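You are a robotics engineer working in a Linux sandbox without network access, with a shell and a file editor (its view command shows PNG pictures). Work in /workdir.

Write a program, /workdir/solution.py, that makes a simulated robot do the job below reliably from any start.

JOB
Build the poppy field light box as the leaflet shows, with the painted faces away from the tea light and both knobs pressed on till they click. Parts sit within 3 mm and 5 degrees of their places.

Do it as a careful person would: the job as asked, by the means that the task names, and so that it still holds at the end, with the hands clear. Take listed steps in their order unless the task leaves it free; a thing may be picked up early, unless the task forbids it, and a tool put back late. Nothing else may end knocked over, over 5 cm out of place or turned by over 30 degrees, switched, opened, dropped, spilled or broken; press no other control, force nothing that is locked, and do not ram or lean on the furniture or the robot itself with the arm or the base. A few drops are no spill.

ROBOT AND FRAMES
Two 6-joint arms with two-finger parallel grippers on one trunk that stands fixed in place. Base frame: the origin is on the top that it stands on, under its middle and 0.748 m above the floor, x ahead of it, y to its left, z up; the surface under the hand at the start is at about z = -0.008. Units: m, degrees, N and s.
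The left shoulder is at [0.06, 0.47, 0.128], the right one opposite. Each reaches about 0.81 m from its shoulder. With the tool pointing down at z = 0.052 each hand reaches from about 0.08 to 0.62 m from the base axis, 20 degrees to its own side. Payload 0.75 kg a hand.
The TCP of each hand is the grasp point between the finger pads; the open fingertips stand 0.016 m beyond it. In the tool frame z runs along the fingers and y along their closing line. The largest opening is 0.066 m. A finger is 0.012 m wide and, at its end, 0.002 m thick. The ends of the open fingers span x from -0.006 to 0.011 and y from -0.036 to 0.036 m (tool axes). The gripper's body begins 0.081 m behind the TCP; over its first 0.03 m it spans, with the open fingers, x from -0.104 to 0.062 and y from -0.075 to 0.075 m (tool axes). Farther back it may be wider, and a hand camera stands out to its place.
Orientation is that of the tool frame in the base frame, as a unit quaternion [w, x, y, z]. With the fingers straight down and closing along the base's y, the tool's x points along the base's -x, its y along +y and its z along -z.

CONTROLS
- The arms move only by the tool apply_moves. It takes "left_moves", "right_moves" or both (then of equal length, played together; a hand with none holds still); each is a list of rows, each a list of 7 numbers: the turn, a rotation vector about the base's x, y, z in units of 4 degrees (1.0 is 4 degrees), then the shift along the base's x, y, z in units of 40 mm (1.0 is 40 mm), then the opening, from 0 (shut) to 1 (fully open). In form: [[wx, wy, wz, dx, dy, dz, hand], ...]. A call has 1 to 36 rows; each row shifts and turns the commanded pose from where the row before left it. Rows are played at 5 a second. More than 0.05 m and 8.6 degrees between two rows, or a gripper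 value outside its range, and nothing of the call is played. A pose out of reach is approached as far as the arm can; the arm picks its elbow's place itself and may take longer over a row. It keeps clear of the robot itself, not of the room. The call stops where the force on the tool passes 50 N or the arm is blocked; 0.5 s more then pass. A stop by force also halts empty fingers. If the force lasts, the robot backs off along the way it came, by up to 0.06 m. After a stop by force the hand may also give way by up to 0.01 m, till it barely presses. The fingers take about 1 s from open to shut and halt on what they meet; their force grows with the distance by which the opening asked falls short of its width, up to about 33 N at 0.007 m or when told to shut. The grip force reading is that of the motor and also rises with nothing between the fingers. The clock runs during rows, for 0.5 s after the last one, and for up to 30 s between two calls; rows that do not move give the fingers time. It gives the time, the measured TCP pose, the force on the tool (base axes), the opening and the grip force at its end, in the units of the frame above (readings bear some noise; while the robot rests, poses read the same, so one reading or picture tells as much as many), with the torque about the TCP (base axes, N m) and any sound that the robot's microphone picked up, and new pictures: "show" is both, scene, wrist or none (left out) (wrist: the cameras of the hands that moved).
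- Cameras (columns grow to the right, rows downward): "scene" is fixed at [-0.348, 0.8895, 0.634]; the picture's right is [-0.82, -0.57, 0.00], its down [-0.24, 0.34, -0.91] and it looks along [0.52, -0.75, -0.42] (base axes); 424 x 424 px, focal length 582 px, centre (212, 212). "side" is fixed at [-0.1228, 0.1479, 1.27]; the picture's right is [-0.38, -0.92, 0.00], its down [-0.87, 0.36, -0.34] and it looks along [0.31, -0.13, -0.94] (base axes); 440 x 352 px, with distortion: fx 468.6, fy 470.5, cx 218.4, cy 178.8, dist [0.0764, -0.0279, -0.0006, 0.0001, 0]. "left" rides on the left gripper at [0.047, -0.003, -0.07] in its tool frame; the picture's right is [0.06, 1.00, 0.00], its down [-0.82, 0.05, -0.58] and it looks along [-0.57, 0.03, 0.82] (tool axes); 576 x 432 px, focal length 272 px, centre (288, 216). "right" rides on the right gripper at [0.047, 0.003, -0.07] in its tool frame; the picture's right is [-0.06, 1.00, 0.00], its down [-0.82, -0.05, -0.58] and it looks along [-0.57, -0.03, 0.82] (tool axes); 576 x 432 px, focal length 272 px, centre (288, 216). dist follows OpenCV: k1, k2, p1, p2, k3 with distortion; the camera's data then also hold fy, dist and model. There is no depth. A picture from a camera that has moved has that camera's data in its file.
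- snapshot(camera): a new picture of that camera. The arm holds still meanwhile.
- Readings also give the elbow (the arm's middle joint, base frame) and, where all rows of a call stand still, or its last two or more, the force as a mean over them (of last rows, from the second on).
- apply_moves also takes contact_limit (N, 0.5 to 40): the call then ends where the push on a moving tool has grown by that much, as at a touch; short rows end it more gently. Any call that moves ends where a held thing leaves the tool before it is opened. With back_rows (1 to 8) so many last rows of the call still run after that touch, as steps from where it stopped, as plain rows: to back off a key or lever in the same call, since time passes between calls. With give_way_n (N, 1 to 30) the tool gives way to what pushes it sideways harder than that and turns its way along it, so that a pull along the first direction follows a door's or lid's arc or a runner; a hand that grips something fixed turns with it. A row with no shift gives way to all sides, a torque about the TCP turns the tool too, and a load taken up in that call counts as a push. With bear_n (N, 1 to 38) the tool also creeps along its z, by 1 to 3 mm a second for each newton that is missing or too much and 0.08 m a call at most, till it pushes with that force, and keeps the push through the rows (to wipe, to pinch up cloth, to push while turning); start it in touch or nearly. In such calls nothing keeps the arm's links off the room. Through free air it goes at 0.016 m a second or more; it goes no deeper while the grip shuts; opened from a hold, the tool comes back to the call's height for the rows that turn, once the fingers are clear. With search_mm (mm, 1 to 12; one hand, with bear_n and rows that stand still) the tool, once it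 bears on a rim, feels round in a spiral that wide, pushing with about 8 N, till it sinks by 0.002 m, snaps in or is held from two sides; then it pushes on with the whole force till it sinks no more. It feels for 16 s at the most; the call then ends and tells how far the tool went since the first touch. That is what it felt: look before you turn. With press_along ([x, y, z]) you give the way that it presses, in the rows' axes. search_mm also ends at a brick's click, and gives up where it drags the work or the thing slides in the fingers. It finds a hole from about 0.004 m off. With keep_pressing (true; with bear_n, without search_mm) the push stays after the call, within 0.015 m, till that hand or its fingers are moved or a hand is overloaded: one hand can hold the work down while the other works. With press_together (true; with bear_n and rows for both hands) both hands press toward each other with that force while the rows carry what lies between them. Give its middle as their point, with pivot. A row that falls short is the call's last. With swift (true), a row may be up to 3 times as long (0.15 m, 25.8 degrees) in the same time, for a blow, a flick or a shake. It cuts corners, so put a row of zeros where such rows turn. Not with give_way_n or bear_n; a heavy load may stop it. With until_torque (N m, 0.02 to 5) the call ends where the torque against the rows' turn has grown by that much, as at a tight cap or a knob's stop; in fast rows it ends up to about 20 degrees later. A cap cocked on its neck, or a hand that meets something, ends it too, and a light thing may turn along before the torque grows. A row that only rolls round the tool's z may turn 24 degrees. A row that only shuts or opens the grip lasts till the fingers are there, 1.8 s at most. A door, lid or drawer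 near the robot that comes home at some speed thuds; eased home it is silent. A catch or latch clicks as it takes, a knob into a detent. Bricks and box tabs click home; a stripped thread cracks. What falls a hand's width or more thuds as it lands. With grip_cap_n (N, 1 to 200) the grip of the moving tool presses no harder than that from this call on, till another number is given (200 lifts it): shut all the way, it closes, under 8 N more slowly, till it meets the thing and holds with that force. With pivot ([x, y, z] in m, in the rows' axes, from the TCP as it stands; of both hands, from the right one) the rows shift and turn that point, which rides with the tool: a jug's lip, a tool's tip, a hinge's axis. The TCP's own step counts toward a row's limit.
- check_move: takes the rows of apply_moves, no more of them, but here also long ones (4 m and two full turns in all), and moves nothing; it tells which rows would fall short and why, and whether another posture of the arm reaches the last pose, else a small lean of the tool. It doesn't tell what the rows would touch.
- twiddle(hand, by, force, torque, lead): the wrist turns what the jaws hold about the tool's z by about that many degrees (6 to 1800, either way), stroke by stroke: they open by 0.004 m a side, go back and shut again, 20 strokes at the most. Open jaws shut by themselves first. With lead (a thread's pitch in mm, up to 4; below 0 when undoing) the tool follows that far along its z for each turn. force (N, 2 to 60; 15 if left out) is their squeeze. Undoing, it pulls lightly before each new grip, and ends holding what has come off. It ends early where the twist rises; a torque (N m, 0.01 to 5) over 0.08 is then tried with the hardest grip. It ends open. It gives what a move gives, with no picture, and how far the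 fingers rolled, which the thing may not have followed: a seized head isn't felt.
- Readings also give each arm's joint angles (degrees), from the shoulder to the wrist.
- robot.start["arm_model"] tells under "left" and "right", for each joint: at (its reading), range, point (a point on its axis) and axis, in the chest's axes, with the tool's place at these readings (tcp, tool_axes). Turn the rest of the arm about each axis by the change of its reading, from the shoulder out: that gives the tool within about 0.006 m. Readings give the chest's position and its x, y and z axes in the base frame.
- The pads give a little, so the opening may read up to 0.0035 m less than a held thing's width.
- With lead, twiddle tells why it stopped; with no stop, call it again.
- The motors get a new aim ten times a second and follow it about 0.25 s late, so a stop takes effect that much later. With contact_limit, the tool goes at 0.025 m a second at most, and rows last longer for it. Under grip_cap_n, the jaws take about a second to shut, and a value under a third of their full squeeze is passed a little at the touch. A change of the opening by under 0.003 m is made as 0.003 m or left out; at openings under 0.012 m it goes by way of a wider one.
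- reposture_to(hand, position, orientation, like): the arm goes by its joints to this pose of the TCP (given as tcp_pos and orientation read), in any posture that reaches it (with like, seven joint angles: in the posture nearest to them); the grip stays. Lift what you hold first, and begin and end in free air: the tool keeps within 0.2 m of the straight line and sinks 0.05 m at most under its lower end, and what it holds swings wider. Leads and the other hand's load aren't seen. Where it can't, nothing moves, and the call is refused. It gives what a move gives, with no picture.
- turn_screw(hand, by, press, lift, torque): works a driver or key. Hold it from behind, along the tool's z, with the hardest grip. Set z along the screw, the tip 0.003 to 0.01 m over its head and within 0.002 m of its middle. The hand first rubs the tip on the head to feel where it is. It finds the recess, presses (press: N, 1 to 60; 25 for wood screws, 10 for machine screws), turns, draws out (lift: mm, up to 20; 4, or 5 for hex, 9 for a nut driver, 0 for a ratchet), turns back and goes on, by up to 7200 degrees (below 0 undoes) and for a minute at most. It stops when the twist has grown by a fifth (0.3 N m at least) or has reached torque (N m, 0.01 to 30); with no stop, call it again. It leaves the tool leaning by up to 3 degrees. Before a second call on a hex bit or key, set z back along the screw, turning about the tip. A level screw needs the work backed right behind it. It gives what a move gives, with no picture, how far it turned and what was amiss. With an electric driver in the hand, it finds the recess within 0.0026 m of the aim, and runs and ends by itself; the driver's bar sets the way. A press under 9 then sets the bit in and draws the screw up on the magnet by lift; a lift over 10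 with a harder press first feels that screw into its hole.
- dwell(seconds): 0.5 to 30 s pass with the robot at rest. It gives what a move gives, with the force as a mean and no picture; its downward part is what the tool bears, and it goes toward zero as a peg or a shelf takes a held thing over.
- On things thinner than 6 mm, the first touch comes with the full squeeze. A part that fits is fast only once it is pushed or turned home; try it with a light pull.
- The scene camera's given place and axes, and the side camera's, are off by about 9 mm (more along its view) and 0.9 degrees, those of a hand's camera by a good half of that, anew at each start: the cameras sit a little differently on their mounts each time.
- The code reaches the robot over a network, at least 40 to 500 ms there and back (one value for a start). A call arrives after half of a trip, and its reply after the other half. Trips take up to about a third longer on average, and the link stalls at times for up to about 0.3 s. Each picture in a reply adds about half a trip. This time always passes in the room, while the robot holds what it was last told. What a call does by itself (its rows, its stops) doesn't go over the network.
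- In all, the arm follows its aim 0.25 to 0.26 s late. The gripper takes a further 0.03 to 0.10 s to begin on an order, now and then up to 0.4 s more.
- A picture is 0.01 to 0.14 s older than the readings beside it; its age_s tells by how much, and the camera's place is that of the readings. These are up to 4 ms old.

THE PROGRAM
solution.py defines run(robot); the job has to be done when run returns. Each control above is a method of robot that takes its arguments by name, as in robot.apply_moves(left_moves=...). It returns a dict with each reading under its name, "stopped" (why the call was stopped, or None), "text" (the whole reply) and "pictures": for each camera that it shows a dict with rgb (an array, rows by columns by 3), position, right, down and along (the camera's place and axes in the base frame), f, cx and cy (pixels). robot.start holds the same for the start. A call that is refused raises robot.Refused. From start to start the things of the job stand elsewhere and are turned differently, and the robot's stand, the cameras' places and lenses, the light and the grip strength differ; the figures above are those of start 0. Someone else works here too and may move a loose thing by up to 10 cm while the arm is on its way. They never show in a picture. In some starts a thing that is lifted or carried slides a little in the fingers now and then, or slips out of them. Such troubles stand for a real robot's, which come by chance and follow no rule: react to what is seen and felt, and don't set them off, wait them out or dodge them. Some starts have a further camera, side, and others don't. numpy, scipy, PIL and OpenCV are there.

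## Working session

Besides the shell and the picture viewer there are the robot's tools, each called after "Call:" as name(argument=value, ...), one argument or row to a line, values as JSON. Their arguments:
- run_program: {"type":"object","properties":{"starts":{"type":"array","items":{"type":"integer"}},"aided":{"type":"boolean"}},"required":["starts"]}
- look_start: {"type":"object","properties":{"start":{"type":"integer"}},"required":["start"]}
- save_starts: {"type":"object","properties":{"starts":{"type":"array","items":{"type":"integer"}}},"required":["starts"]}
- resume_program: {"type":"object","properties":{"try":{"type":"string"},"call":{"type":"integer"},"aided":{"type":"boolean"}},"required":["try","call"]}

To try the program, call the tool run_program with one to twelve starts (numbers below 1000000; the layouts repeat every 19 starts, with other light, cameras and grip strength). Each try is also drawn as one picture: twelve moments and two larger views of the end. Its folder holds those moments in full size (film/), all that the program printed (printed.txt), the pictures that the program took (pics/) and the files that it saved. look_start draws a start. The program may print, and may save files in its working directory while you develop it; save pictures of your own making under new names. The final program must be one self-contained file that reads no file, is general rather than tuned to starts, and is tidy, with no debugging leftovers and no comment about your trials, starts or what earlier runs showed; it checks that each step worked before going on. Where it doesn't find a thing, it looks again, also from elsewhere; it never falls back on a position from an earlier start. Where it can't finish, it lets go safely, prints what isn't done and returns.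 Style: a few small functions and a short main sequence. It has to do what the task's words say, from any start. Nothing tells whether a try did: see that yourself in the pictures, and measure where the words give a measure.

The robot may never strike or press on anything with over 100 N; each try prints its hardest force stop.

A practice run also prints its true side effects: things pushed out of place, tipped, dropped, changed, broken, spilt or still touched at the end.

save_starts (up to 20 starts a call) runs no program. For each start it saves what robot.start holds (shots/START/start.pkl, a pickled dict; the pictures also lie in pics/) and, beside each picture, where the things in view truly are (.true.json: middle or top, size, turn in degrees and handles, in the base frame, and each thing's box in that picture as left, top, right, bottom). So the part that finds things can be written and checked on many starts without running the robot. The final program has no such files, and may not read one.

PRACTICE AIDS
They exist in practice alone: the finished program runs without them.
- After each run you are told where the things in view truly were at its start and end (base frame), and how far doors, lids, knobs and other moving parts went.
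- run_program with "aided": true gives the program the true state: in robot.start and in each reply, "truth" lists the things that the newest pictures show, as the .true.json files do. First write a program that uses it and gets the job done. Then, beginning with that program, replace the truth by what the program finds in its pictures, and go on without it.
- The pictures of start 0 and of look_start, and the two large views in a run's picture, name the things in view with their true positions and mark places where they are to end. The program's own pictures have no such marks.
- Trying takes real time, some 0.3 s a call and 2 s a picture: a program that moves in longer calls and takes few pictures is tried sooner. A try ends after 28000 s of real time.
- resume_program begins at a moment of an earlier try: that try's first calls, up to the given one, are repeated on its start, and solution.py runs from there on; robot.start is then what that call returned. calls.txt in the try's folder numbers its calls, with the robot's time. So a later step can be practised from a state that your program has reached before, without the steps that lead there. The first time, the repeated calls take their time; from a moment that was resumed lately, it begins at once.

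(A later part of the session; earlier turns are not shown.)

```bash
cd /workdir; cat src/d_vision.py src/f_survey.py
```

```text
# ---------------------------------------------------------------- vision

SURPRISE = 45


class View:
    """A picture of a hand camera, with maps of its edges and colours."""

    def __init__(self, arm, picture):
        self.arm, self.camera, self.focal, self.q = arm, arm.camera, picture['f'], arm.q
        self.centre = np.array([picture['cx'], picture['cy']]) - 0.5
        self.rgb = np.float32(picture['rgb'])
        self.size = np.array(self.rgb.shape[1::-1])
        self.cache = {}

    def vivid(self):
        """The same view with its colours brought out and its shadows toned down."""
        view, grey = copy.copy(self), self.rgb.mean(2, keepdims=True)
        view.rgb = np.maximum(0, 50 + grey / 2 + 3 * (self.rgb - grey))
        view.cache = {'brown': self.colour_map('brown')}
        return view

    def pixels(self, points):
        return points[..., :2] / np.maximum(points[..., 2:], 1) * self.focal + self.centre

    def edge_maps(self, blur):
        """For eight directions, how strongly an edge across that direction stands out."""
        if blur not in self.cache:
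            soft = cv2.GaussianBlur(np.sqrt(self.rgb + 8) * 20, (0, 0), 0.8)
            gx, gy = cv2.Sobel(soft, -1, 1, 0) / 8, cv2.Sobel(soft, -1, 0, 1) / 8
            xx, xy, yy = (gx * gx).sum(2), (gx * gy).sum(2), (gy * gy).sum(2)
            maps = []
            for angle in np.arange(8) * np.pi / 8:
                c, s = np.float32([np.cos(angle), np.sin(angle)])
                power = xx * c * c + 2 * xy * c * s + yy * s * s
                edge = power / (power + 30) * (power / (xx + yy + 0.01)) ** 5
                maps.append(cv2.GaussianBlur(cv2.dilate(edge, np.ones((int(blur) * 2 - 1,) * 2)), (0, 0), blur * 0.7))
            self.cache[blur] = np.array(maps) - 0.7 * cv2.blur(np.mean(maps, 0), (25, 25))
        return self.cache[blur]

    def colour_map(self, colour):
        if colour not in self.cache:
            r, g, b = cv2.split(cv2.GaussianBlur(self.rgb, (0, 0), 1) + 5)
            warm, red = (r - b) / (r + b), (r - g) / (r + g)
            red -= np.median(np.r_[0, red[(g > 50) & (abs(warm - 0.05) < 0.17) & (abs(red) < 0.12)]])
            test = {'wood': np.minimum((warm - 0.1) / 0.08, (r - 55) / 25),
                    'brown': np.min([(0.13 - abs(red - 0.18)) / 0.05, (warm - 0.02) / 0.05, (145 - g) / 35], 0),
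                    'white': np.minimum((0.17 - abs(warm)) / 0.06, (g - 85) / 50)}[colour]
            self.cache[colour] = np.clip(test, 0, 1)
        return self.cache[colour]

    def lookup(self, maps, pixels, *layer):
        x, y = np.moveaxis(np.clip(pixels + 0.5, 0, self.size - 1).astype(int), -1, 0)
        return maps[(*layer, y, x)] * ((pixels > 0) & (pixels < self.size - 1)).all(-1)

    def inside(self, points):
        pixels = self.pixels(points)
        return (points[:, 2] > 25) & (pixels > 5).all(1) & (pixels < self.size - 6).all(1)

    def sees(self, points, without=()):
        camera = self.camera.pose()
        seen = self.inside(carry(inv(camera), points))
        seen[seen] = ~hidden(points[seen], camera[:3, 3], screens(self.arm.scene, without))
        return seen

    def edges_of(self, body):
        rows = body.shape.outline(self.camera.pose_in(body)[:3, 3])
        return rows[self.sees(carry(body.pose(), rows[:, :3]))]

    def paint_of(self, body):
        """Points that should show the body's colour, and points around a knob that should not, with their weights."""
        core, middle = body.shape.core[self.sees(carry(body.pose(), body.shape.core), [body])], body.shape.middle
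        halo = middle + 1.35 * (self.edges_of(body)[::2, :3] - middle) if body.shape is KNOB else core[:0]
        counts = [len(core), len(halo)]
        return np.vstack([core, halo]), np.repeat((1, -1) / np.maximum(counts, 1), counts)

    def slopes(self, seen, rows):
        """Pixels and normals of edge samples, and their shift along the normal for each twist of the body."""
        points = carry(seen, rows[:, :3])
        pixels = self.pixels(points)
        normals = unit(self.pixels(points + 0.1 * rows[:, 3:] @ seen[:3, :3].T) - pixels)[:, ::-1] * (-1, 1)
        pull = np.c_[normals, -(normals * points[:, :2]).sum(1) / points[:, 2]] * self.focal / points[:, 2:]
        pull = pull @ seen[:3, :3]
        return pixels, normals, np.c_[np.cross(rows[:, :3], pull), pull]

    def twists(self, body):
        """From the filter's errors to the body's twist against this camera, in the body's frame."""
        return adjoint(inv(body.pose())) @ (body.jacobian() - self.camera.jacobian())

    def nearest_edges(self, pixels, normals, reach):
        """How far along each normal the picture has an edge, and how strong it is."""
        steps = np.arange(-reach - 1, reach + 1.01, 0.25)
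        along = normals[:, ::-1] * (-1, 1)
        places = pixels[:, None, None] + steps[:, None, None] * normals[:, None, None]
        places = np.float32(places + np.array([-1.5, -0.5, 0.5, 1.5])[:, None] * along[:, None, None])
        strips = cv2.remap(self.rgb, places.reshape(len(pixels), -1, 2), None, cv2.INTER_CUBIC,
                           borderMode=cv2.BORDER_REPLICATE).reshape(len(pixels), len(steps), 4, 3)
        profile, slant = strips.mean(2), (strips[:, :, 2:] - strips[:, :, :2]).mean(2) / 2
        rise = norm(profile[:, 5:] - profile[:, :-5], axis=2) / 1.25
        steps, level = (steps[5:] + steps[:-5]) / 2, np.sqrt(profile[:, 2:-3].mean(2).clip(0) / 100 + 0.15)
        before, peak, after = rise[:, :-2], rise[:, 1:-1], rise[:, 2:]
        sharp = (peak > after) & (peak >= before) & (peak > 2 * norm(slant[:, 3:-4], axis=2))
        strength = sharp * peak / level[:, 1:-1]
        best = (np.minimum(strength, 25) * np.exp(-(steps[1:-1] / reach) ** 2 * 1.5)).argmax(1)
        a, b, c, strength = (v[np.arange(len(best)), best] for v in (before, peak, after, strength))
        return steps[best + 1] + 0.125 * np.clip((a - c) / (a - 2 * b + c - 1e-6), -1, 1), strength


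def screens(scene, without=()):
    return np.concatenate([scene.solids(without), *(arm.solids() for arm in scene.arms)])


def snap(arm):
    """Takes a picture. What the filter has learnt of the arms' local error fades as they move."""
    scene = arm.scene
    for each in scene.arms:
        keep, slot = np.exp(-norm(each.q - each.looked_from) / 60), each.tool.slot
        scene.covariance[slot] *= keep
        scene.covariance[:, slot] *= keep
        each.tool.loosen((1 - keep ** 2) * WOBBLE)
        each.tool.local, each.looked_from = pose_of(keep * twist_of(each.tool.local)), each.q
    reply = arm.robot.snapshot(camera=arm.side)
    scene.listen(reply)
    return View(arm, reply['pictures'][arm.side])


def information(view, bodies):
    """How much a picture from the camera's present place would tell about the bodies."""
    rows = [view.slopes(body.pose_in(view.camera), view.edges_of(body))[2] @ view.twists(body) for body in bodies]
    rows = np.vstack([slopes / max(1, len(slopes) / 100) ** 0.25 for slopes in rows])
    return np.linalg.slogdet(np.eye(rows.shape[1]) + rows.T @ rows @ view.arm.scene.covariance)[1]


def rough_fits(body, views, colour):
    """Samples the filter's uncertainty and climbs on the edge maps. Returns the two best (score, correction)."""
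    covariance, parts = body.scene.covariance, []
    for view in views:
        rows = view.edges_of(body)
        if len(rows) > 5:
            rows, seen = rows[::len(rows) // 130 + 1], body.pose_in(view.camera)
            _, normals, slopes = view.slopes(seen, rows)
            parts.append((view, seen, rows[:, :3], normals, slopes, view.twists(body), view.paint_of(body)))
    if not parts:
        return []
    values, vectors = np.linalg.eigh(covariance)
    root = vectors * np.sqrt(values.clip(0))
    moves = np.vstack([slopes @ twists @ root for *_, slopes, twists, _ in parts])
    pixels, axes = np.linalg.svd(moves / np.sqrt(len(moves)), full_matrices=False)[1:]
    axes, pixels = root @ axes[pixels > 0.15].T, pixels[pixels > 0.15]
    taken = body.scene.solids([body, body.scene.tray]) if body in body.scene.loose() else []

    def score(samples, blur):
        total = -0.006 * (samples ** 2).sum(1)
        for view, seen, points, normals, _, twists, (paint, shares) in parts:
            poses = seen @ pose_of(samples @ (twists @ axes).T)
            layer = np.round(np.arctan2(normals[:, 1], normals[:, 0]) * 8 / np.pi).astype(int) % 8
            value = view.lookup(view.edge_maps(blur), view.pixels(carry(poses, points)), layer).mean(1)
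            if colour and len(paint):
                value += 0.3 * (view.lookup(view.colour_map(colour), view.pixels(carry(poses, paint))) @ shares - 1)
            if len(taken):
                value -= distance(carry(view.camera.pose() @ poses, body.shape.middle[None]), taken)[:, 0] < 6
            total += value * len(points) / len(moves)
        return total

    count = int(np.clip(10 * np.prod(np.maximum(1, pixels / 1.2)), 60, 6000))
    samples = 1.2 * RNG.standard_normal((count, len(pixels)))
    samples[0] = 0
    values = np.concatenate([score(chunk, 3) for chunk in np.array_split(samples, len(samples) // 2000 + 1)])
    for keep, step, blur in (60, 4, 3), (40, 2.5, 3), (30, 2, 2), (20, 1.5, 2), (12, 1, 1), (8, 0.7, 1), (6, 0.4, 1):
        samples = samples[np.argsort(-values)[:keep]]
        jitter = RNG.standard_normal((len(samples), 14, len(pixels))) * np.minimum(0.6, 0.7 * step / pixels)
        jitter[:, 0] = 0
        trials = samples[:, None] + jitter
        values = score(np.concatenate(trials), blur).reshape(len(samples), -1)
        samples, values = trials[np.arange(len(samples)), values.argmax(1)], values.max(1)
    best = []
    for i in np.argsort(-values):
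        if all(norm((samples[i] - samples[j]) * pixels) > 1.5 for j in best):
            best.append(i)
    return [(values[i], axes @ samples[i]) for i in best[:2]]


def fine_fit(body, views, colour, error):
    """An iterated filter update from a rough correction. Returns how well the body then matches, 0 to 1."""
    scene = body.scene
    scene.correct(error)
    prior, one = scene.covariance, np.eye(len(error))
    for reach in (3, 2, 2, 1.5):
        slopes, gaps, weights = [], [], []
        for view in views:
            rows = view.edges_of(body)
            if len(rows):
                pixels, normals, slope = view.slopes(body.pose_in(view.camera), rows)
                gap, strength = view.nearest_edges(pixels, normals, reach)
                slopes.append(slope @ view.twists(body))
                gaps.append(gap)
                weights.append(np.clip((strength - 3) / 12, 0, 1) / (0.3 + (0.35 * norm(slope[:, 3:], axis=1)) ** 2))
        if sum(map(len, gaps)) < 8:
            return 0
        slopes, gaps, weights, before = np.vstack(slopes), np.concatenate(gaps), np.concatenate(weights), error
        for _ in range(4):
            misses = gaps - slopes @ (error - before)
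            weighted = slopes.T * weights / (1 + (misses / (0.3 * reach)) ** 2) / max(1, len(gaps) / 100) ** 0.5
            gain = prior @ inv(one + weighted @ slopes @ prior)
            error = gain @ weighted @ (gaps + slopes @ before)
        scene.correct(error - before)
    scene.covariance = (gain + gain.T) / 2
    match = np.mean((weights > 0) / (1 + (misses / 0.9) ** 4))
    for view in views * bool(colour):
        paint, shares = view.paint_of(body)
        hits = view.lookup(view.colour_map(colour), view.pixels(carry(body.pose_in(view.camera), paint)))
        match *= np.clip(hits @ shares / 0.5, 0, 1) if (shares > 0).sum() > 3 else 0.8
    surprise = error @ weighted @ (gaps - slopes @ (error - before))
    return match * SURPRISE / max(surprise, SURPRISE)


def locate(body, views, guesses=(), need=None):
    """Fits a body where it is expected, or else around each guess (parent, pose, covariance). True if it is there."""
    scene = body.scene
    saved, fits = scene.save(), []
    if body.shape is KNOB and (guesses or body in scene.loose()):
        views = [view.vivid() for view in views]
    for guess in guesses or [None]:
        body.known = True
        if guess:
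            body.hang(*guess)
        colour = (guess or body in scene.loose()) and body.shape.colour
        fits += [(value, colour, error, scene.save()) for value, error in rough_fits(body, views, colour)]
    best, body.match = saved, 0
    fits.sort(key=lambda fit: -fit[0])
    for value, colour, error, state in fits[:4]:
        if value > fits[0][0] - 0.08:
            scene.restore(state)
            match = fine_fit(body, views, colour, error)
            if guesses:
                match *= min(1, len(views[0].edges_of(body)) / body.shape.enough)
            if match > body.match:
                best, body.match = scene.save(), match
    found = body.match > (need or body.shape.need)
    scene.restore(best if found else saved)
    return found


# ---------------------------------------------------------------- finding things

PAINTS = {'blue': (-0.22, -0.5), 'purple': (0.18, -0.47), 'yellow': (0.23, 0.78), 'red': (0.86, 0),
          'green': (-0.32, 0.31)}
BARE = 0.17, 0.26
LYING = shift(-12, 0, 8) @ turn(Y, 83.2)


class Kit(Scene):
    """The robot and the things of the job."""

    def __init__(self, robot):
        super().__init__()
        self.left, self.right = Arm(self, robot, 'left'), Arm(self, robot, 'right')
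        self.base = Body(self, 'base', BASE)
        self.rack, self.leaflet = Body(self, 'panel rack', FULL_RACK), Body(self, 'leaflet', LEAFLET)
        self.light, self.roof = Body(self, 'tea light', LIGHT), Body(self, 'roof', ROOF)
        self.panels = [Body(self, 'panel', PANEL) for _ in SLOTS]
        self.walls = [Body(self, 'side wall', WALL) for _ in range(2)]
        self.knobs = [Body(self, 'knob', KNOB) for _ in range(2)]
        self.worker, self.grasp, self.target = self.right, None, self.base

    def ground(self, point):
        """The height of what is under a point: a board, the fitted roof or the table."""
        tops = [(self.tray, (113, 128), FLOOR), (self.rack, (78, 88), RACK_TOP)]
        for body, size, top in [(self.roof, (92, 54), ROOF_TOP)] * (self.roof.parent is self.base) + tops:
            if body.known and (abs(self.table.pose_in(body) @ (*point, 1))[:2] < size).all():
                return top
        return 0


def guesses_for(kit, body, centre, size):
    """The ways in which a thing may stand or lie in a region. A fumbled slab may lean where it was handled."""
    yaws = {BASE: range(0, 360, 20), LEAFLET: [-90], TRAY: [-100, -80], FULL_RACK: [-100, -80],
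            LIGHT: [0], KNOB: [0]}.get(body.shape, range(0, 180, 20))
    small, askew = body.shape.skin is not None, body.fumbled
    if body.parent and not small:
        yaws = heading(body.local) + np.arange(-40, 41, 20)
    rests = [turn(Z, yaw) for yaw in yaws]
    if body.shape is KNOB:
        rests += [turn(Z, yaw) @ LYING for yaw in range(0, 360, 30)]
    guesses = [(*place, spread(1.5, 1.5)) for place in body.places.values()]
    if askew and body.shape in (PANEL, WALL):
        guesses += [(parent, local @ shift(z=9) @ turn(X, lean), spread((4, 1.5, 3), (4, 6, 4)))
                    for parent, local in body.places.values() for lean in range(-30, 31, 10)]
    return guesses + [(kit.table, shift(*place[:2], kit.ground(place) * small) @ rest,
                       spread((9 * askew, 9 * askew, 9), (35, 35, 3 * askew), inv(rest) @ shift(z=rest[2, 3])))
                      for place in region(centre, size, 110) for rest in rests if body.shape is not PANEL]


def region(centre, size, step):
    return grid(*[(c - s / 2, c + s / 2) for c, s in zip(centre, np.ones(2) * size)], (0, 0), step)


def resting(body, degrees, mm):
    """The uncertainty of a thing that may have been pushed along the table. A fumbled part may also lie askew."""
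    tilt, lift = degrees * body.fumbled, mm * body.fumbled
    return spread((tilt, tilt, degrees), (mm, mm, lift), inv(body.pose()) @ shift(*body.middle()))


def lay(kit, part):
    """Sets a loose part on what is under it, so that it goes along when that is moved."""
    pose = part.pose_in(kit.table)
    skin = carry(pose, part.shape.skin)
    foot = skin[skin[:, 2] < skin[:, 2].min() + 1.5].mean(0)
    ground = kit.ground(foot)
    lift = ground - min((0, FLOOR, RACK_TOP, ROOF_TOP), key=lambda level: abs(level - foot[2]))
    under = kit.tray if ground == FLOOR else kit.table
    part.hang(under, kit.table.pose_in(under) @ shift(z=lift) @ pose, resting(part, 3, 2 + abs(lift) / 2))


def spot(kit, body, view, centre, size):
    """Searches one picture for a thing."""
    saved = kit.save()
    found = locate(body, [view], guesses_for(kit, body, centre, size), body.shape.need + 0.07)
    if found and body in kit.loose():
        lay(kit, body)
        found = locate(body, [view])
    if not found:
        kit.restore(saved)
    return found


def track(kit, view, bodies):
    """Refits those of the things that the picture shows well. One that is not where it was counts as a change."""
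    for body in bodies:
        if body in kit.loose():
            body.loosen(resting(body, 2, 1))
        shown = body.known and len(view.edges_of(body)) / body.shape.enough
        if shown > 0.6 and not locate(body, [view], need=0.56) and shown > 1.3:
            body.known = body not in kit.loose()
            kit.changes += body.known
            spot(kit, body, view, body.middle()[:2], 110)


def find(kit, arm, bodies, centre, size, looks=4):
    """Looks over a region, from a new side each time, till all these things are found."""
    cover, reach = region(centre, np.add(size, 100), 25) + (0, 0, 10), ((260, 380), (45, 85))
    if bodies == [kit.leaflet]:
        cover, reach = carry(shift(*centre) @ turn(Z, -90), LEAFLET.edges[:, :3] * 1.15), ((330, 450), (15, 50))
    fresh = np.ones(len(cover))
    for _ in range(looks):
        view = look(arm, cover.mean(0), lambda view: 12 * fresh @ view.sees(cover) / fresh.sum(), *reach)
        fresh[view.sees(cover)] *= 0.4
        track(kit, view, [kit.base, kit.tray, kit.rack, *kit.loose()])
        for body in bodies:
            if not body.known:
                spot(kit, body, view, centre, size)
        if all(body.known for body in bodies):
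            return True
    return False


def study(kit, arm, bodies):
    """One more picture, from where it tells most about these things and about the arm itself."""
    track(kit, look(arm, bodies[0].middle(), lambda view: information(view, bodies)), bodies)


def paint_costs(samples):
    """How unlike each paint each face is, under the colour cast that fits best; 9 where it is bare or unseen.

    Colours are compared by their log ratios of red to green and of green to blue.
    """
    tints = np.array([np.median(-np.diff(np.log(np.add(colours, 15))), 0) if len(colours) > 4 else (9, 9)
                      for colours in samples])
    casts = region((0, 0), 0.6, 0.05)[:, :2]
    misses = norm(tints[:, None] - casts[:, None, None] - [*PAINTS.values(), BARE], axis=3)
    misses = misses[np.argmin(misses.min(2).clip(0, 0.4).sum(1) + norm(casts, axis=1))]
    return np.where(misses[:, :5] < np.minimum(misses[:, 5:], 0.5), misses[:, :5], 9).reshape(5, 2, 5)


def name_panels(kit):
    """Tells the panels apart by the paint on their top bars, and turns each one's -y to its painted face."""
    faces = {(panel, side): [] for panel in kit.panels for side in (-1, 1)}

    def shown(view, panel, side):
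        bar = carry(panel.pose(), np.array([(x, 2.2 * side, 95.5) for x in range(-50, 51, 5)]))
        return bar[view.sees(bar) & (unit(view.camera.pose()[:3, 3] - bar) @ panel.pose()[:3, 1] * side > 0.3)]

    def merit(view):
        return sum(min(len(shown(view, *face)), 12) / (6 + len(colours)) * (1 if face[0] in unsure else 0.05)
                   for face, colours in faces.items())

    unsure = kit.panels
    for _ in range(7):
        view = look(kit.left, kit.rack.pose()[:3, 3] + (0, 0, 80), merit, (190, 290), (25, 60))
        track(kit, view, [kit.rack, kit.base])
        for panel in kit.panels:
            locate(panel, [view])
        for face, colours in faces.items():
            x, y = np.round(view.pixels(carry(inv(view.camera.pose()), shown(view, *face)))).astype(int).T
            colours += list(view.rgb[y, x])
        costs = paint_costs(faces.values())
        rows, paints = linear_sum_assignment(costs.min(1))
        unsure = list(itertools.compress(kit.panels, costs.min(1)[rows, paints] > 1))
        if not unsure:
            for panel, paint, cost in zip(kit.panels, paints, costs):
                panel.name = list(PAINTS)[paint] + ' panel'
                panel.hang(kit.rack, panel.local @ turn(Z, 180 * cost[:, paint].argmin()), spread(0.3, 0.3))
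                panel.remember(kit.rack, panel.local)
            kit.panels = [kit.panels[i] for i in np.argsort(paints)]
            return
    raise Trouble('the panels could not be told apart')


def calibrate(kit):
    """Finds the big things and views them from several sides. False if one of them did not stay put meanwhile."""
    changes = kit.changes
    for arm, bodies, centre, size, studies in (
            (kit.right, [kit.base], (240, 0), (110, 0), [[kit.base]]),
            (kit.right, [kit.tray], (290, -240), (100, 0), []),
            (kit.right, [*kit.walls, kit.roof], (290, -210), 110, [[kit.tray, kit.base]] * 2 + [[kit.base]]),
            (kit.left, [kit.rack], (280, 220), (100, 0), [[kit.rack, kit.base]] * 2 + [[kit.base]]),
            (kit.right, [kit.leaflet], (440, 0), (70, 0), [[kit.base, kit.leaflet]])):
        park(arm.other())
        if not (find(kit, arm, bodies, centre, size) or find(kit, arm, bodies, centre, np.add(size, 110))):
            return False
        for group in studies:
            study(kit, arm, group)
        if kit.changes > changes:
            return False
    return True


def survey(kit):
    """Finds everything, calibrating both arms on the way."""
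    kit.unseen = [[block((60, 520), (-420, 420), (0, 135)), block((400, 700), (-300, 300), (0, 270)),
                   block((550, 1500), (-900, 900), (0, 1500))]]
    for arm in kit.arms:
        arm.anchor(arm.q + (0, -8, 4, 0, 4, 0))
        park(arm)
    blank = kit.save()
    for _ in range(6):
        if calibrate(kit):
            break
        kit.restore(blank)
    else:
        raise Trouble('the base, the boards and the leaflet were not all found')
    kit.rack.shape = RACK
    for panel, y in zip(kit.panels, SLOTS):
        panel.hang(kit.rack, shift(0, y, FLOOR), spread(0.3, 0.3))
        panel.known = True
    find(kit, kit.right, [kit.roof, *kit.walls, kit.light, *kit.knobs], kit.tray.local[:2, 3], 110)
    park(kit.right)
    name_panels(kit)
    park(kit.left)
    kit.unseen = []
```

```bash
cd /workdir; cat src/g_job.py src/e_motion.py
```

```text
# ---------------------------------------------------------------- planning

class Handling:
    """How a kind of part is held and fitted.

    The fingertips pass the part's `height` by one of the `depths`, and like to have `room` around them. `way` leads
    from over its seat into it, in stages that are checked. `turns` tells how freely it turns between the pads about
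    each axis of the tool.
    """

    def __init__(self, width, height, depths, entry, way, sides=(0, 180), offsets=(0,), turns=(0, 1, 0),
                 symmetric=True, force=200, room=0):
        self.width, self.entry, self.way, self.drop, self.turns = width, entry, way, way[-1][-1][2, 3], np.array(turns)
        self.sides, self.symmetric, self.round, self.force = np.array(sides), symmetric, len(sides) > 2, force
        ways = list(itertools.product(offsets, depths, range(-90, 91, 10)))
        self.grasps = turn(Z, self.sides)[:, None] @ np.array(
            [shift(x, 0, height) @ turn(Y, tilt) @ DOWN @ shift(z=depth - TIP) for x, depth, tilt in ways])
        self.costs = np.array([(x / 40) ** 2 + (depths[0] - depth) / 3 for x, depth, _ in ways])
        self.pinch, self.room = shift(z=TIP - depths[0]), room


def down(*heights):
    return [shift(z=z) for z in heights]


def corner_first(x, z):
    return shift(70 + x, 0, z) @ turn(Y, 3) @ shift(-70)


ROUND = range(0, 360, 20)
HANDLING = {
    LIGHT: Handling(38, 14, [5], 6, [down(10), down(2, 0)], ROUND, force=6),
    PANEL: Handling(4, 95, [11], 12, [[corner_first(-1.8, 16)], [corner_first(-1.8, 7.8), corner_first(1.7, 7.8),
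                                                                 shift(1.5, 0, 6.5), shift(z=0.3)]],
                    offsets=(0, -20, 20, -40, 40), symmetric=False),
    WALL: Handling(14, 84.5, [5.5], 106, [down(110), down(102, 97), down(75, 50, 30, 14), down(6)],
                   offsets=(-10, 10, -30, 30)),
    ROOF: Handling(16, 17, [6], 17.5, [down(21.5), down(13.5, 9.5), down(0.5)], offsets=(0, -15, 15)),
    KNOB: Handling(20, 16.5, [4.5, 3], 10.5, [down(14.5), down(6.5, 2.5)], ROUND, turns=(1, 1, 1), room=2.7),
}
BACK, SLACK = shift(z=-55), 16
BRUSHING = 60  # the cost of a grasp that brushes a neighbour: a last resort


def holds(arm, part, pose, lift, slack, back=shift(z=-30)):
    """The cost of each grasp of the part at this pose, with room to back off and to lift; infinite if it fails."""
    how = HANDLING[part.shape]
    tools = pose @ how.grasps
    postures = arm.solve(np.array([tools, shift(z=lift) @ tools, tools @ back]))
    tilt = np.degrees(np.arccos(-tools[..., 2, 2].clip(-1, 1)))
    costs = strain(postures[:2]).sum(0) + strain(postures[2]) / 4 + (tilt / 35) ** 2 + how.costs
    costs += np.where(np.isfinite(strain(arm.solve(shift(z=max(lift, CRUISE - pose[2, 3])) @ tools))), 0, 1)
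    costs[how.round & (abs(tools[..., 2, 1]) > 0.2)] = np.inf
    able = np.isfinite(costs)
    if able.any():
        room = np.min([clearance(arm, postures[stage, able], how.width + slack * share, [part], False, alone=True)
                       for stage, share in ((0, 0), (0, 0.5), (0, 1), (1, 1), (2, 1)) if slack > 0 or share == 1], 0)
        tight = np.exp(-room / 2) / (4 if part.shape is WALL else 1) + 6 * np.clip(how.room - room, 0, how.room)
        costs[able] += tight + np.select([room > -0.5, room > -3], [0, BRUSHING], np.inf)
    return costs


def pickings(arm, part, pose):
    return holds(arm, part, pose, 30, SLACK, BACK)


def righting(part):
    """The poses for which the open hand is set in turn: a leaning panel is met at its top and stroked upright."""
    pose = part.pose()
    lean = np.degrees(np.arctan2(pose[2, 1], pose[2, 2]))
    if part.shape is not PANEL or not 8 < abs(lean) < 32:
        return [pose]
    arc = [pose @ turn(X, left - lean) @ shift(z=100) @ turn(X, -left) for left in np.linspace(lean, 0, 4)]
    return [*arc @ shift(z=-91.5), arc[-1] @ shift(z=-100)]


def best_way(part, starts, ends):
    """The cheapest grasp that suits both poses: its cost, the grasp, and the part's turn at the end."""
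    how = HANDLING[part.shape]
    costs = starts + (ends.min(0) if how.symmetric else ends)
    side, way = np.unravel_index(costs.argmin(), costs.shape)
    end_side = ends[:, way].argmin() if how.symmetric else side
    return costs[side, way], how.grasps[side, way], turn(Z, how.sides[end_side] - how.sides[side])


def free_slots(kit, panel):
    taken = np.array([other.local[1, 3] for other in kit.panels if other.parent is kit.rack and other is not panel])
    return [shift(0, y, FLOOR) @ turn(Z, yaw) for y in SLOTS for yaw in (0, 180) if (abs(y - taken) > 9).all()]


def free_spots(kit, part):
    """Places on the table where the part can rest on its own, clear of everything."""
    solids = np.concatenate([kit.solids([part]), ROOM[1:] @ inv(kit.table.pose())])
    rests = [turn(Z, yaw) for yaw in ((0,) if part.shape is KNOB else (0, 45, 90, 135))]
    if part.shape is KNOB and part.local[2, 2] < 0.5:
        rests += [turn(Z, yaw) @ LYING for yaw in (0, 45, 90)]
    spots = [shift(x, y, kit.ground((x, y, 0))) @ rest for x, y, _ in grid((100, 420), (-330, 110), (0, 0), 20)
             for rest in rests]
    skins = carry(np.array(spots), part.shape.skin)
    feet = skins.mean(1, keepdims=True) + (skins - skins.mean(1, keepdims=True))[:, skins[0, :, 2] < 26] * (1.3, 1.3, 1)
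    feet[..., 2] = skins[..., 2].min(1, keepdims=True) + 1.5
    level = [{kit.ground(point) for point in foot} in ({0}, {FLOOR}) for foot in feet]
    return [pose for pose, skin, foot in itertools.compress(zip(spots, skins, feet), level)
            if distance(carry(kit.table.pose(), foot), solids).min() > 0
            and distance(carry(kit.table.pose() @ shift(z=18), skin), solids).min() > 14]


def plan(kit, part, seat):
    """Chooses the hand, the grasp and the next place: the seat, or a free spot from which the seat is reached.

    A held part keeps its grasp. With no seat, any free spot will do.
    """
    how, held = HANDLING[part.shape], any(arm.load for arm in kit.arms)
    if held:
        same = norm(how.grasps - kit.grasp, axis=(2, 3)) == 0
        starts = {arm: np.where(same & bool(arm.load), 0, np.inf) for arm in kit.arms}
    else:
        starts = {arm: pickings(arm, part, righting(part)[-1]) for arm in kit.arms}
    parent, pose = (kit.base, seat) if seat is not None else part.places['home']
    ends = {arm: holds(arm, part, shift(z=how.drop + 3) @ parent.pose() @ pose, how.entry - how.drop + 8, 6)
            for arm in kit.arms}
    options = []
    for arm in kit.arms:
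        cost, grasp, spin = best_way(part, starts[arm], ends[arm])
        options.append((cost, arm, grasp, parent, pose @ spin))
    ground, find_spots, bother = (kit.rack, free_slots, 5) if part.shape is PANEL else (kit.table, free_spots, 2)
    if min(option[0] for option in options) > 5:
        spots = find_spots(kit, part)
        ease = [sum(strain(arm.solve(ground.pose() @ pose @ how.grasps)).min().clip(0, 9) for arm in kit.arms
                    if np.isfinite(starts[arm].min()) or np.isfinite(ends[arm].min())) + RNG.random() * 2
                for pose in spots]
        for pose in [spots[i] for i in np.argsort(ease)[:30]]:
            there = {arm: pickings(arm, part, ground.pose() @ pose) for arm in kit.arms}
            onward = min(best_way(part, there[arm], ends[arm])[0] for arm in kit.arms) if seat is not None else 0
            for arm in kit.arms:
                cost, grasp, spin = best_way(part, starts[arm], there[arm])
                options.append((cost + onward + bother, arm, grasp, ground, pose @ spin))
    cost, arm, kit.grasp, parent, pose = min(options, key=lambda option: option[0])
    if not np.isfinite(cost):
        part.known = held
        raise Trouble(f'no way to take the {part.name} to its place')
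    return arm, parent, pose


# ---------------------------------------------------------------- motion

TRUNK = [post(0, 0, (0, 78), 60),
         solid([(x, y, z) for x, z in ((-400, 0), (34, 0), (34, 126), (-200, 900), (-400, 900)) for y in (-36, 36)])]
ROOM = np.array([block((-900, 1500), (-1500, 1500), (-500, 0)), *TRUNK,
                 block((-900, 1500), (550, 1500), (0, 1500)), block((-900, 1500), (-1500, -550), (0, 1500)),
                 block((130, 600), (400, 600), (0, 55)), block((130, 600), (-600, -400), (0, 55))])
CRUISE, PEDESTAL = 150, 100
REST = np.array([25, -5, 85, 0, 100, 0])
SWEEP = np.array([1, 1, 0.8, 0.5, 0.5, 0.3])


def gaps(arm, q, opening, without=(), laden=True, alone=False):
    """For each of the postures q, the gap between each ball of the arm and everything else."""
    scene, other = arm.scene, arm.other()
    centres, radii = arm.balls(q, opening, laden)
    solids = scene.solids([arm.load, other.load, *without])
    solids = np.concatenate([solids, ROOM @ inv(scene.table.pose()), *scene.unseen])
    low, high = centres.reshape(-1, 3).min(0), centres.reshape(-1, 3).max(0)
    nearest = (solids[..., :3] * np.where(solids[..., :3] > 0, low, high)).sum(-1) + solids[..., 3]
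    free = distance(centres, solids[nearest.max(1) <= max(80, nearest.max(1).min())])
    free[..., :-10] = np.minimum(free[..., :-10], norm(centres[..., :-10, :2] - arm.root[:2, 3], axis=-1) - PEDESTAL)
    if not alone:
        far_centres, far_radii = other.balls(np.array([other.q, *other.claims]), other.opening)
        apart = cdist(centres.reshape(-1, 3), far_centres.reshape(-1, 3)) - np.tile(far_radii, len(far_centres))
        free = np.minimum(free, apart.min(1).reshape(free.shape) - 8)
    return free - radii


def clearance(*arguments, **options):
    return gaps(*arguments, **options).min(-1)


def strain(q):
    """A cost that grows towards the joints' limits, and is infinite beyond them."""
    slack = np.minimum(q - LOWEST, HIGHEST - q)
    cost = (np.maximum(0, 1 - slack / (10, 10, 25, 25, 25, 20)) ** 2).sum(-1) * 2
    return np.where((slack >= 0).all(-1), cost, np.inf)


def route(arm, goal, opening, margin):
    """Postures that lead to the goal, or None: two trees grown towards each other, then cut short.

    The arm keeps the margin from everything, but for those of its balls that are nearer at one end, close to that end.
    """
    ends = np.array([arm.q, goal])
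    at_ends = gaps(arm, ends, opening) - 1.5

    def free(a, b):
        q = np.linspace(a, b, int(norm((a - b) * SWEEP) / 1.5) + 2)
        allowed = at_ends + 0.5 * norm((q[:, None] - ends) * SWEEP, axis=2, keepdims=True)
        return (gaps(arm, q, opening) > np.minimum(margin, allowed.min(1))).all()

    trees = [[ends[0]]], [[ends[1]]]
    way = list(ends) if free(*ends) else None
    for attempt in range(0 if way else 500):
        middle = ends[0] + RNG.uniform(-0.1, 1.1) * (ends[1] - ends[0])
        via = np.clip(middle + RNG.standard_normal(6) * min(30, 6 + attempt / 6) / SWEEP ** 0.5, LOWEST, HIGHEST)
        if free(via, via):
            branches = [min(tree, key=lambda branch: norm((branch[-1] - via) * SWEEP)) for tree in trees]
            reached = [free(branch[-1], via) for branch in branches]
            if all(reached):
                way = branches[0] + [via] + branches[1][::-1]
                break
            for tree, branch in itertools.compress(zip(trees, branches), reached):
                tree.append(branch + [via])
    if way is None:
        return None
    for _ in range(20 * (len(way) > 2)):
        i, j = np.sort(RNG.choice(len(way) - 1, 2, replace=False))
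        a, b = [way[k] + RNG.random() * (way[k + 1] - way[k]) for k in (i, j)]
        if free(a, b):
            way = way[:i + 1] + [a, b] + way[j + 1:]
    return way


def eased(count):
    return (1 - np.cos(np.linspace(0, np.pi, int(count) + 2)[1:])) / 2


def travel(arm, goal, grip=None):
    """Moves to a posture, clear of everything. The other arm is sent off if it is in the way."""
    arm.demand(goal)
    if arm.q[2] < LOWEST[2] - 7:  # a straight elbow is bent first
        arm.anchor(arm.q + (0, -12, 20, 0, -8, 0))
    opening = arm.opening if grip is None else max(grip, arm.opening)
    room = clearance(arm, goal, opening, alone=True)
    if clearance(arm, goal, opening) < min(room, 10):
        park(arm.other())
    way = room > -7 and (route(arm, goal, opening, 20) or route(arm, goal, opening, 9))
    if not way:
        raise Trouble(f'no free way for the {arm.side} arm')
    marks = np.r_[0, np.cumsum(norm(np.diff(way, axis=0) / (2.6, 2.6, 3, 5, 4.5, 5.5), axis=1) + 1e-6)]
    at = eased(marks[-1] * (1.25 if arm.load else 1) + 1) * marks[-1]
    arm.follow(np.stack([np.interp(at, marks, angles) for angles in np.transpose(way)], 1), grip)


def glide(arm, tool, step=12, grip=None, free=True):
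    """Moves the tool along a straight line."""
    start = arm.tool.pose()
    twist = twist_of(inv(start) @ tool)
    shares = eased(max(norm(twist[3:]) / step, np.degrees(norm(twist[:3])) / 3))
    path = arm.solve(start @ pose_of(np.outer(shares, twist)))
    if abs(np.diff([arm.q, *path], axis=0)).max() > 25:
        raise Trouble(f'the {arm.side} wrist would flip')
    arm.follow(path, grip, free)


def settle(arm, tool, points, tolerance, rounds=5, weights=(1, 1, 0.4)):
    """Backs up and comes down again till these points of the tool frame are in place, above all sideways.

    Every joint thus arrives the way it will go on, with its play taken up. Returns the miss.
    """
    goal, above = arm.solve(np.array([tool, shift(z=5) @ tool]))
    back = np.where(above > goal, 1, -1) * np.maximum(abs(above - goal), 0.3)
    for attempt in range(rounds + 1):
        miss = norm((carry(tool, points) - carry(arm.tool.pose(), points)) * weights, axis=1).max()
        if attempt == rounds or miss < tolerance and (attempt or tolerance > 1):
            return miss
        arm.follow(goal + np.outer([1, 1, 0.5, 0], back))


def rise(arm, height):
    """Raises the tool straight up by that much, or as far as its joints allow."""
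    tools = np.array([shift(z=z) for z in np.linspace(0, max(height, 0), 21)]) @ arm.tool.pose()
    postures = arm.solve(tools)
    fine = ((postures > np.minimum(LOWEST, arm.q - 2)) & (postures < np.maximum(HIGHEST, arm.q + 2))).all(1)
    top = tools[np.cumprod(fine[1:]).sum()]
    if top[2, 3] > tools[0, 2, 3] + 5:
        glide(arm, top)


def park(arm):
    if abs(REST - arm.q).max() > 6:
        travel(arm, REST, None if arm.load else 66)


def viewpoints(arm, target, distances, elevations):
    """Free postures, drawn at random, in which the arm's camera faces the target."""
    bearing, elevation, away, high, flip = RNG.uniform((0, elevations[0], distances[0], -3, 0),
                                                       (360, elevations[1], distances[1], 22, 1.3), (900, 5)).T
    cameras = shift(*target) @ turn(Z, bearing) @ turn(Y, 90 + elevation) @ turn(Z, np.where(flip < 1, 90, -90))
    cameras[:, :3, 3] -= cameras[:, :3, 2] * away[:, None]
    options = arm.solve(cameras @ turn(X, -high) @ inv(arm.camera.local))
    options = options[strain(options) < 1.2][:400]
    return list(options[clearance(arm, options, 66) > 15]) if len(options) else []


def look(arm, target, merit, distances=(190, 300), elevations=(15, 85), shoot=True):
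    """Takes a picture of the target from the place, among many tried, that has the highest merit."""
    options = []
    for wider in range(8):
        if len(options) < 25:
            options += viewpoints(arm, target, np.add(distances, (0, 25 * wider)), np.add(elevations, (0, 4 * wider)))
    blank, here, merits = View(arm, arm.robot.start['pictures'][arm.side]), (arm.q, arm.opening), []
    for arm.q in options[:40]:
        arm.opening = 66
        merits.append(merit(blank) - norm(arm.q - here[0]) / 400)
    arm.q, arm.opening = here
    for best in np.argsort(merits)[::-1][:4]:
        try:
            travel(arm, options[best], 66)
            return snap(arm) if shoot else None
        except Trouble:
            continue
    raise Trouble(f'no place for the {arm.side} camera')
```

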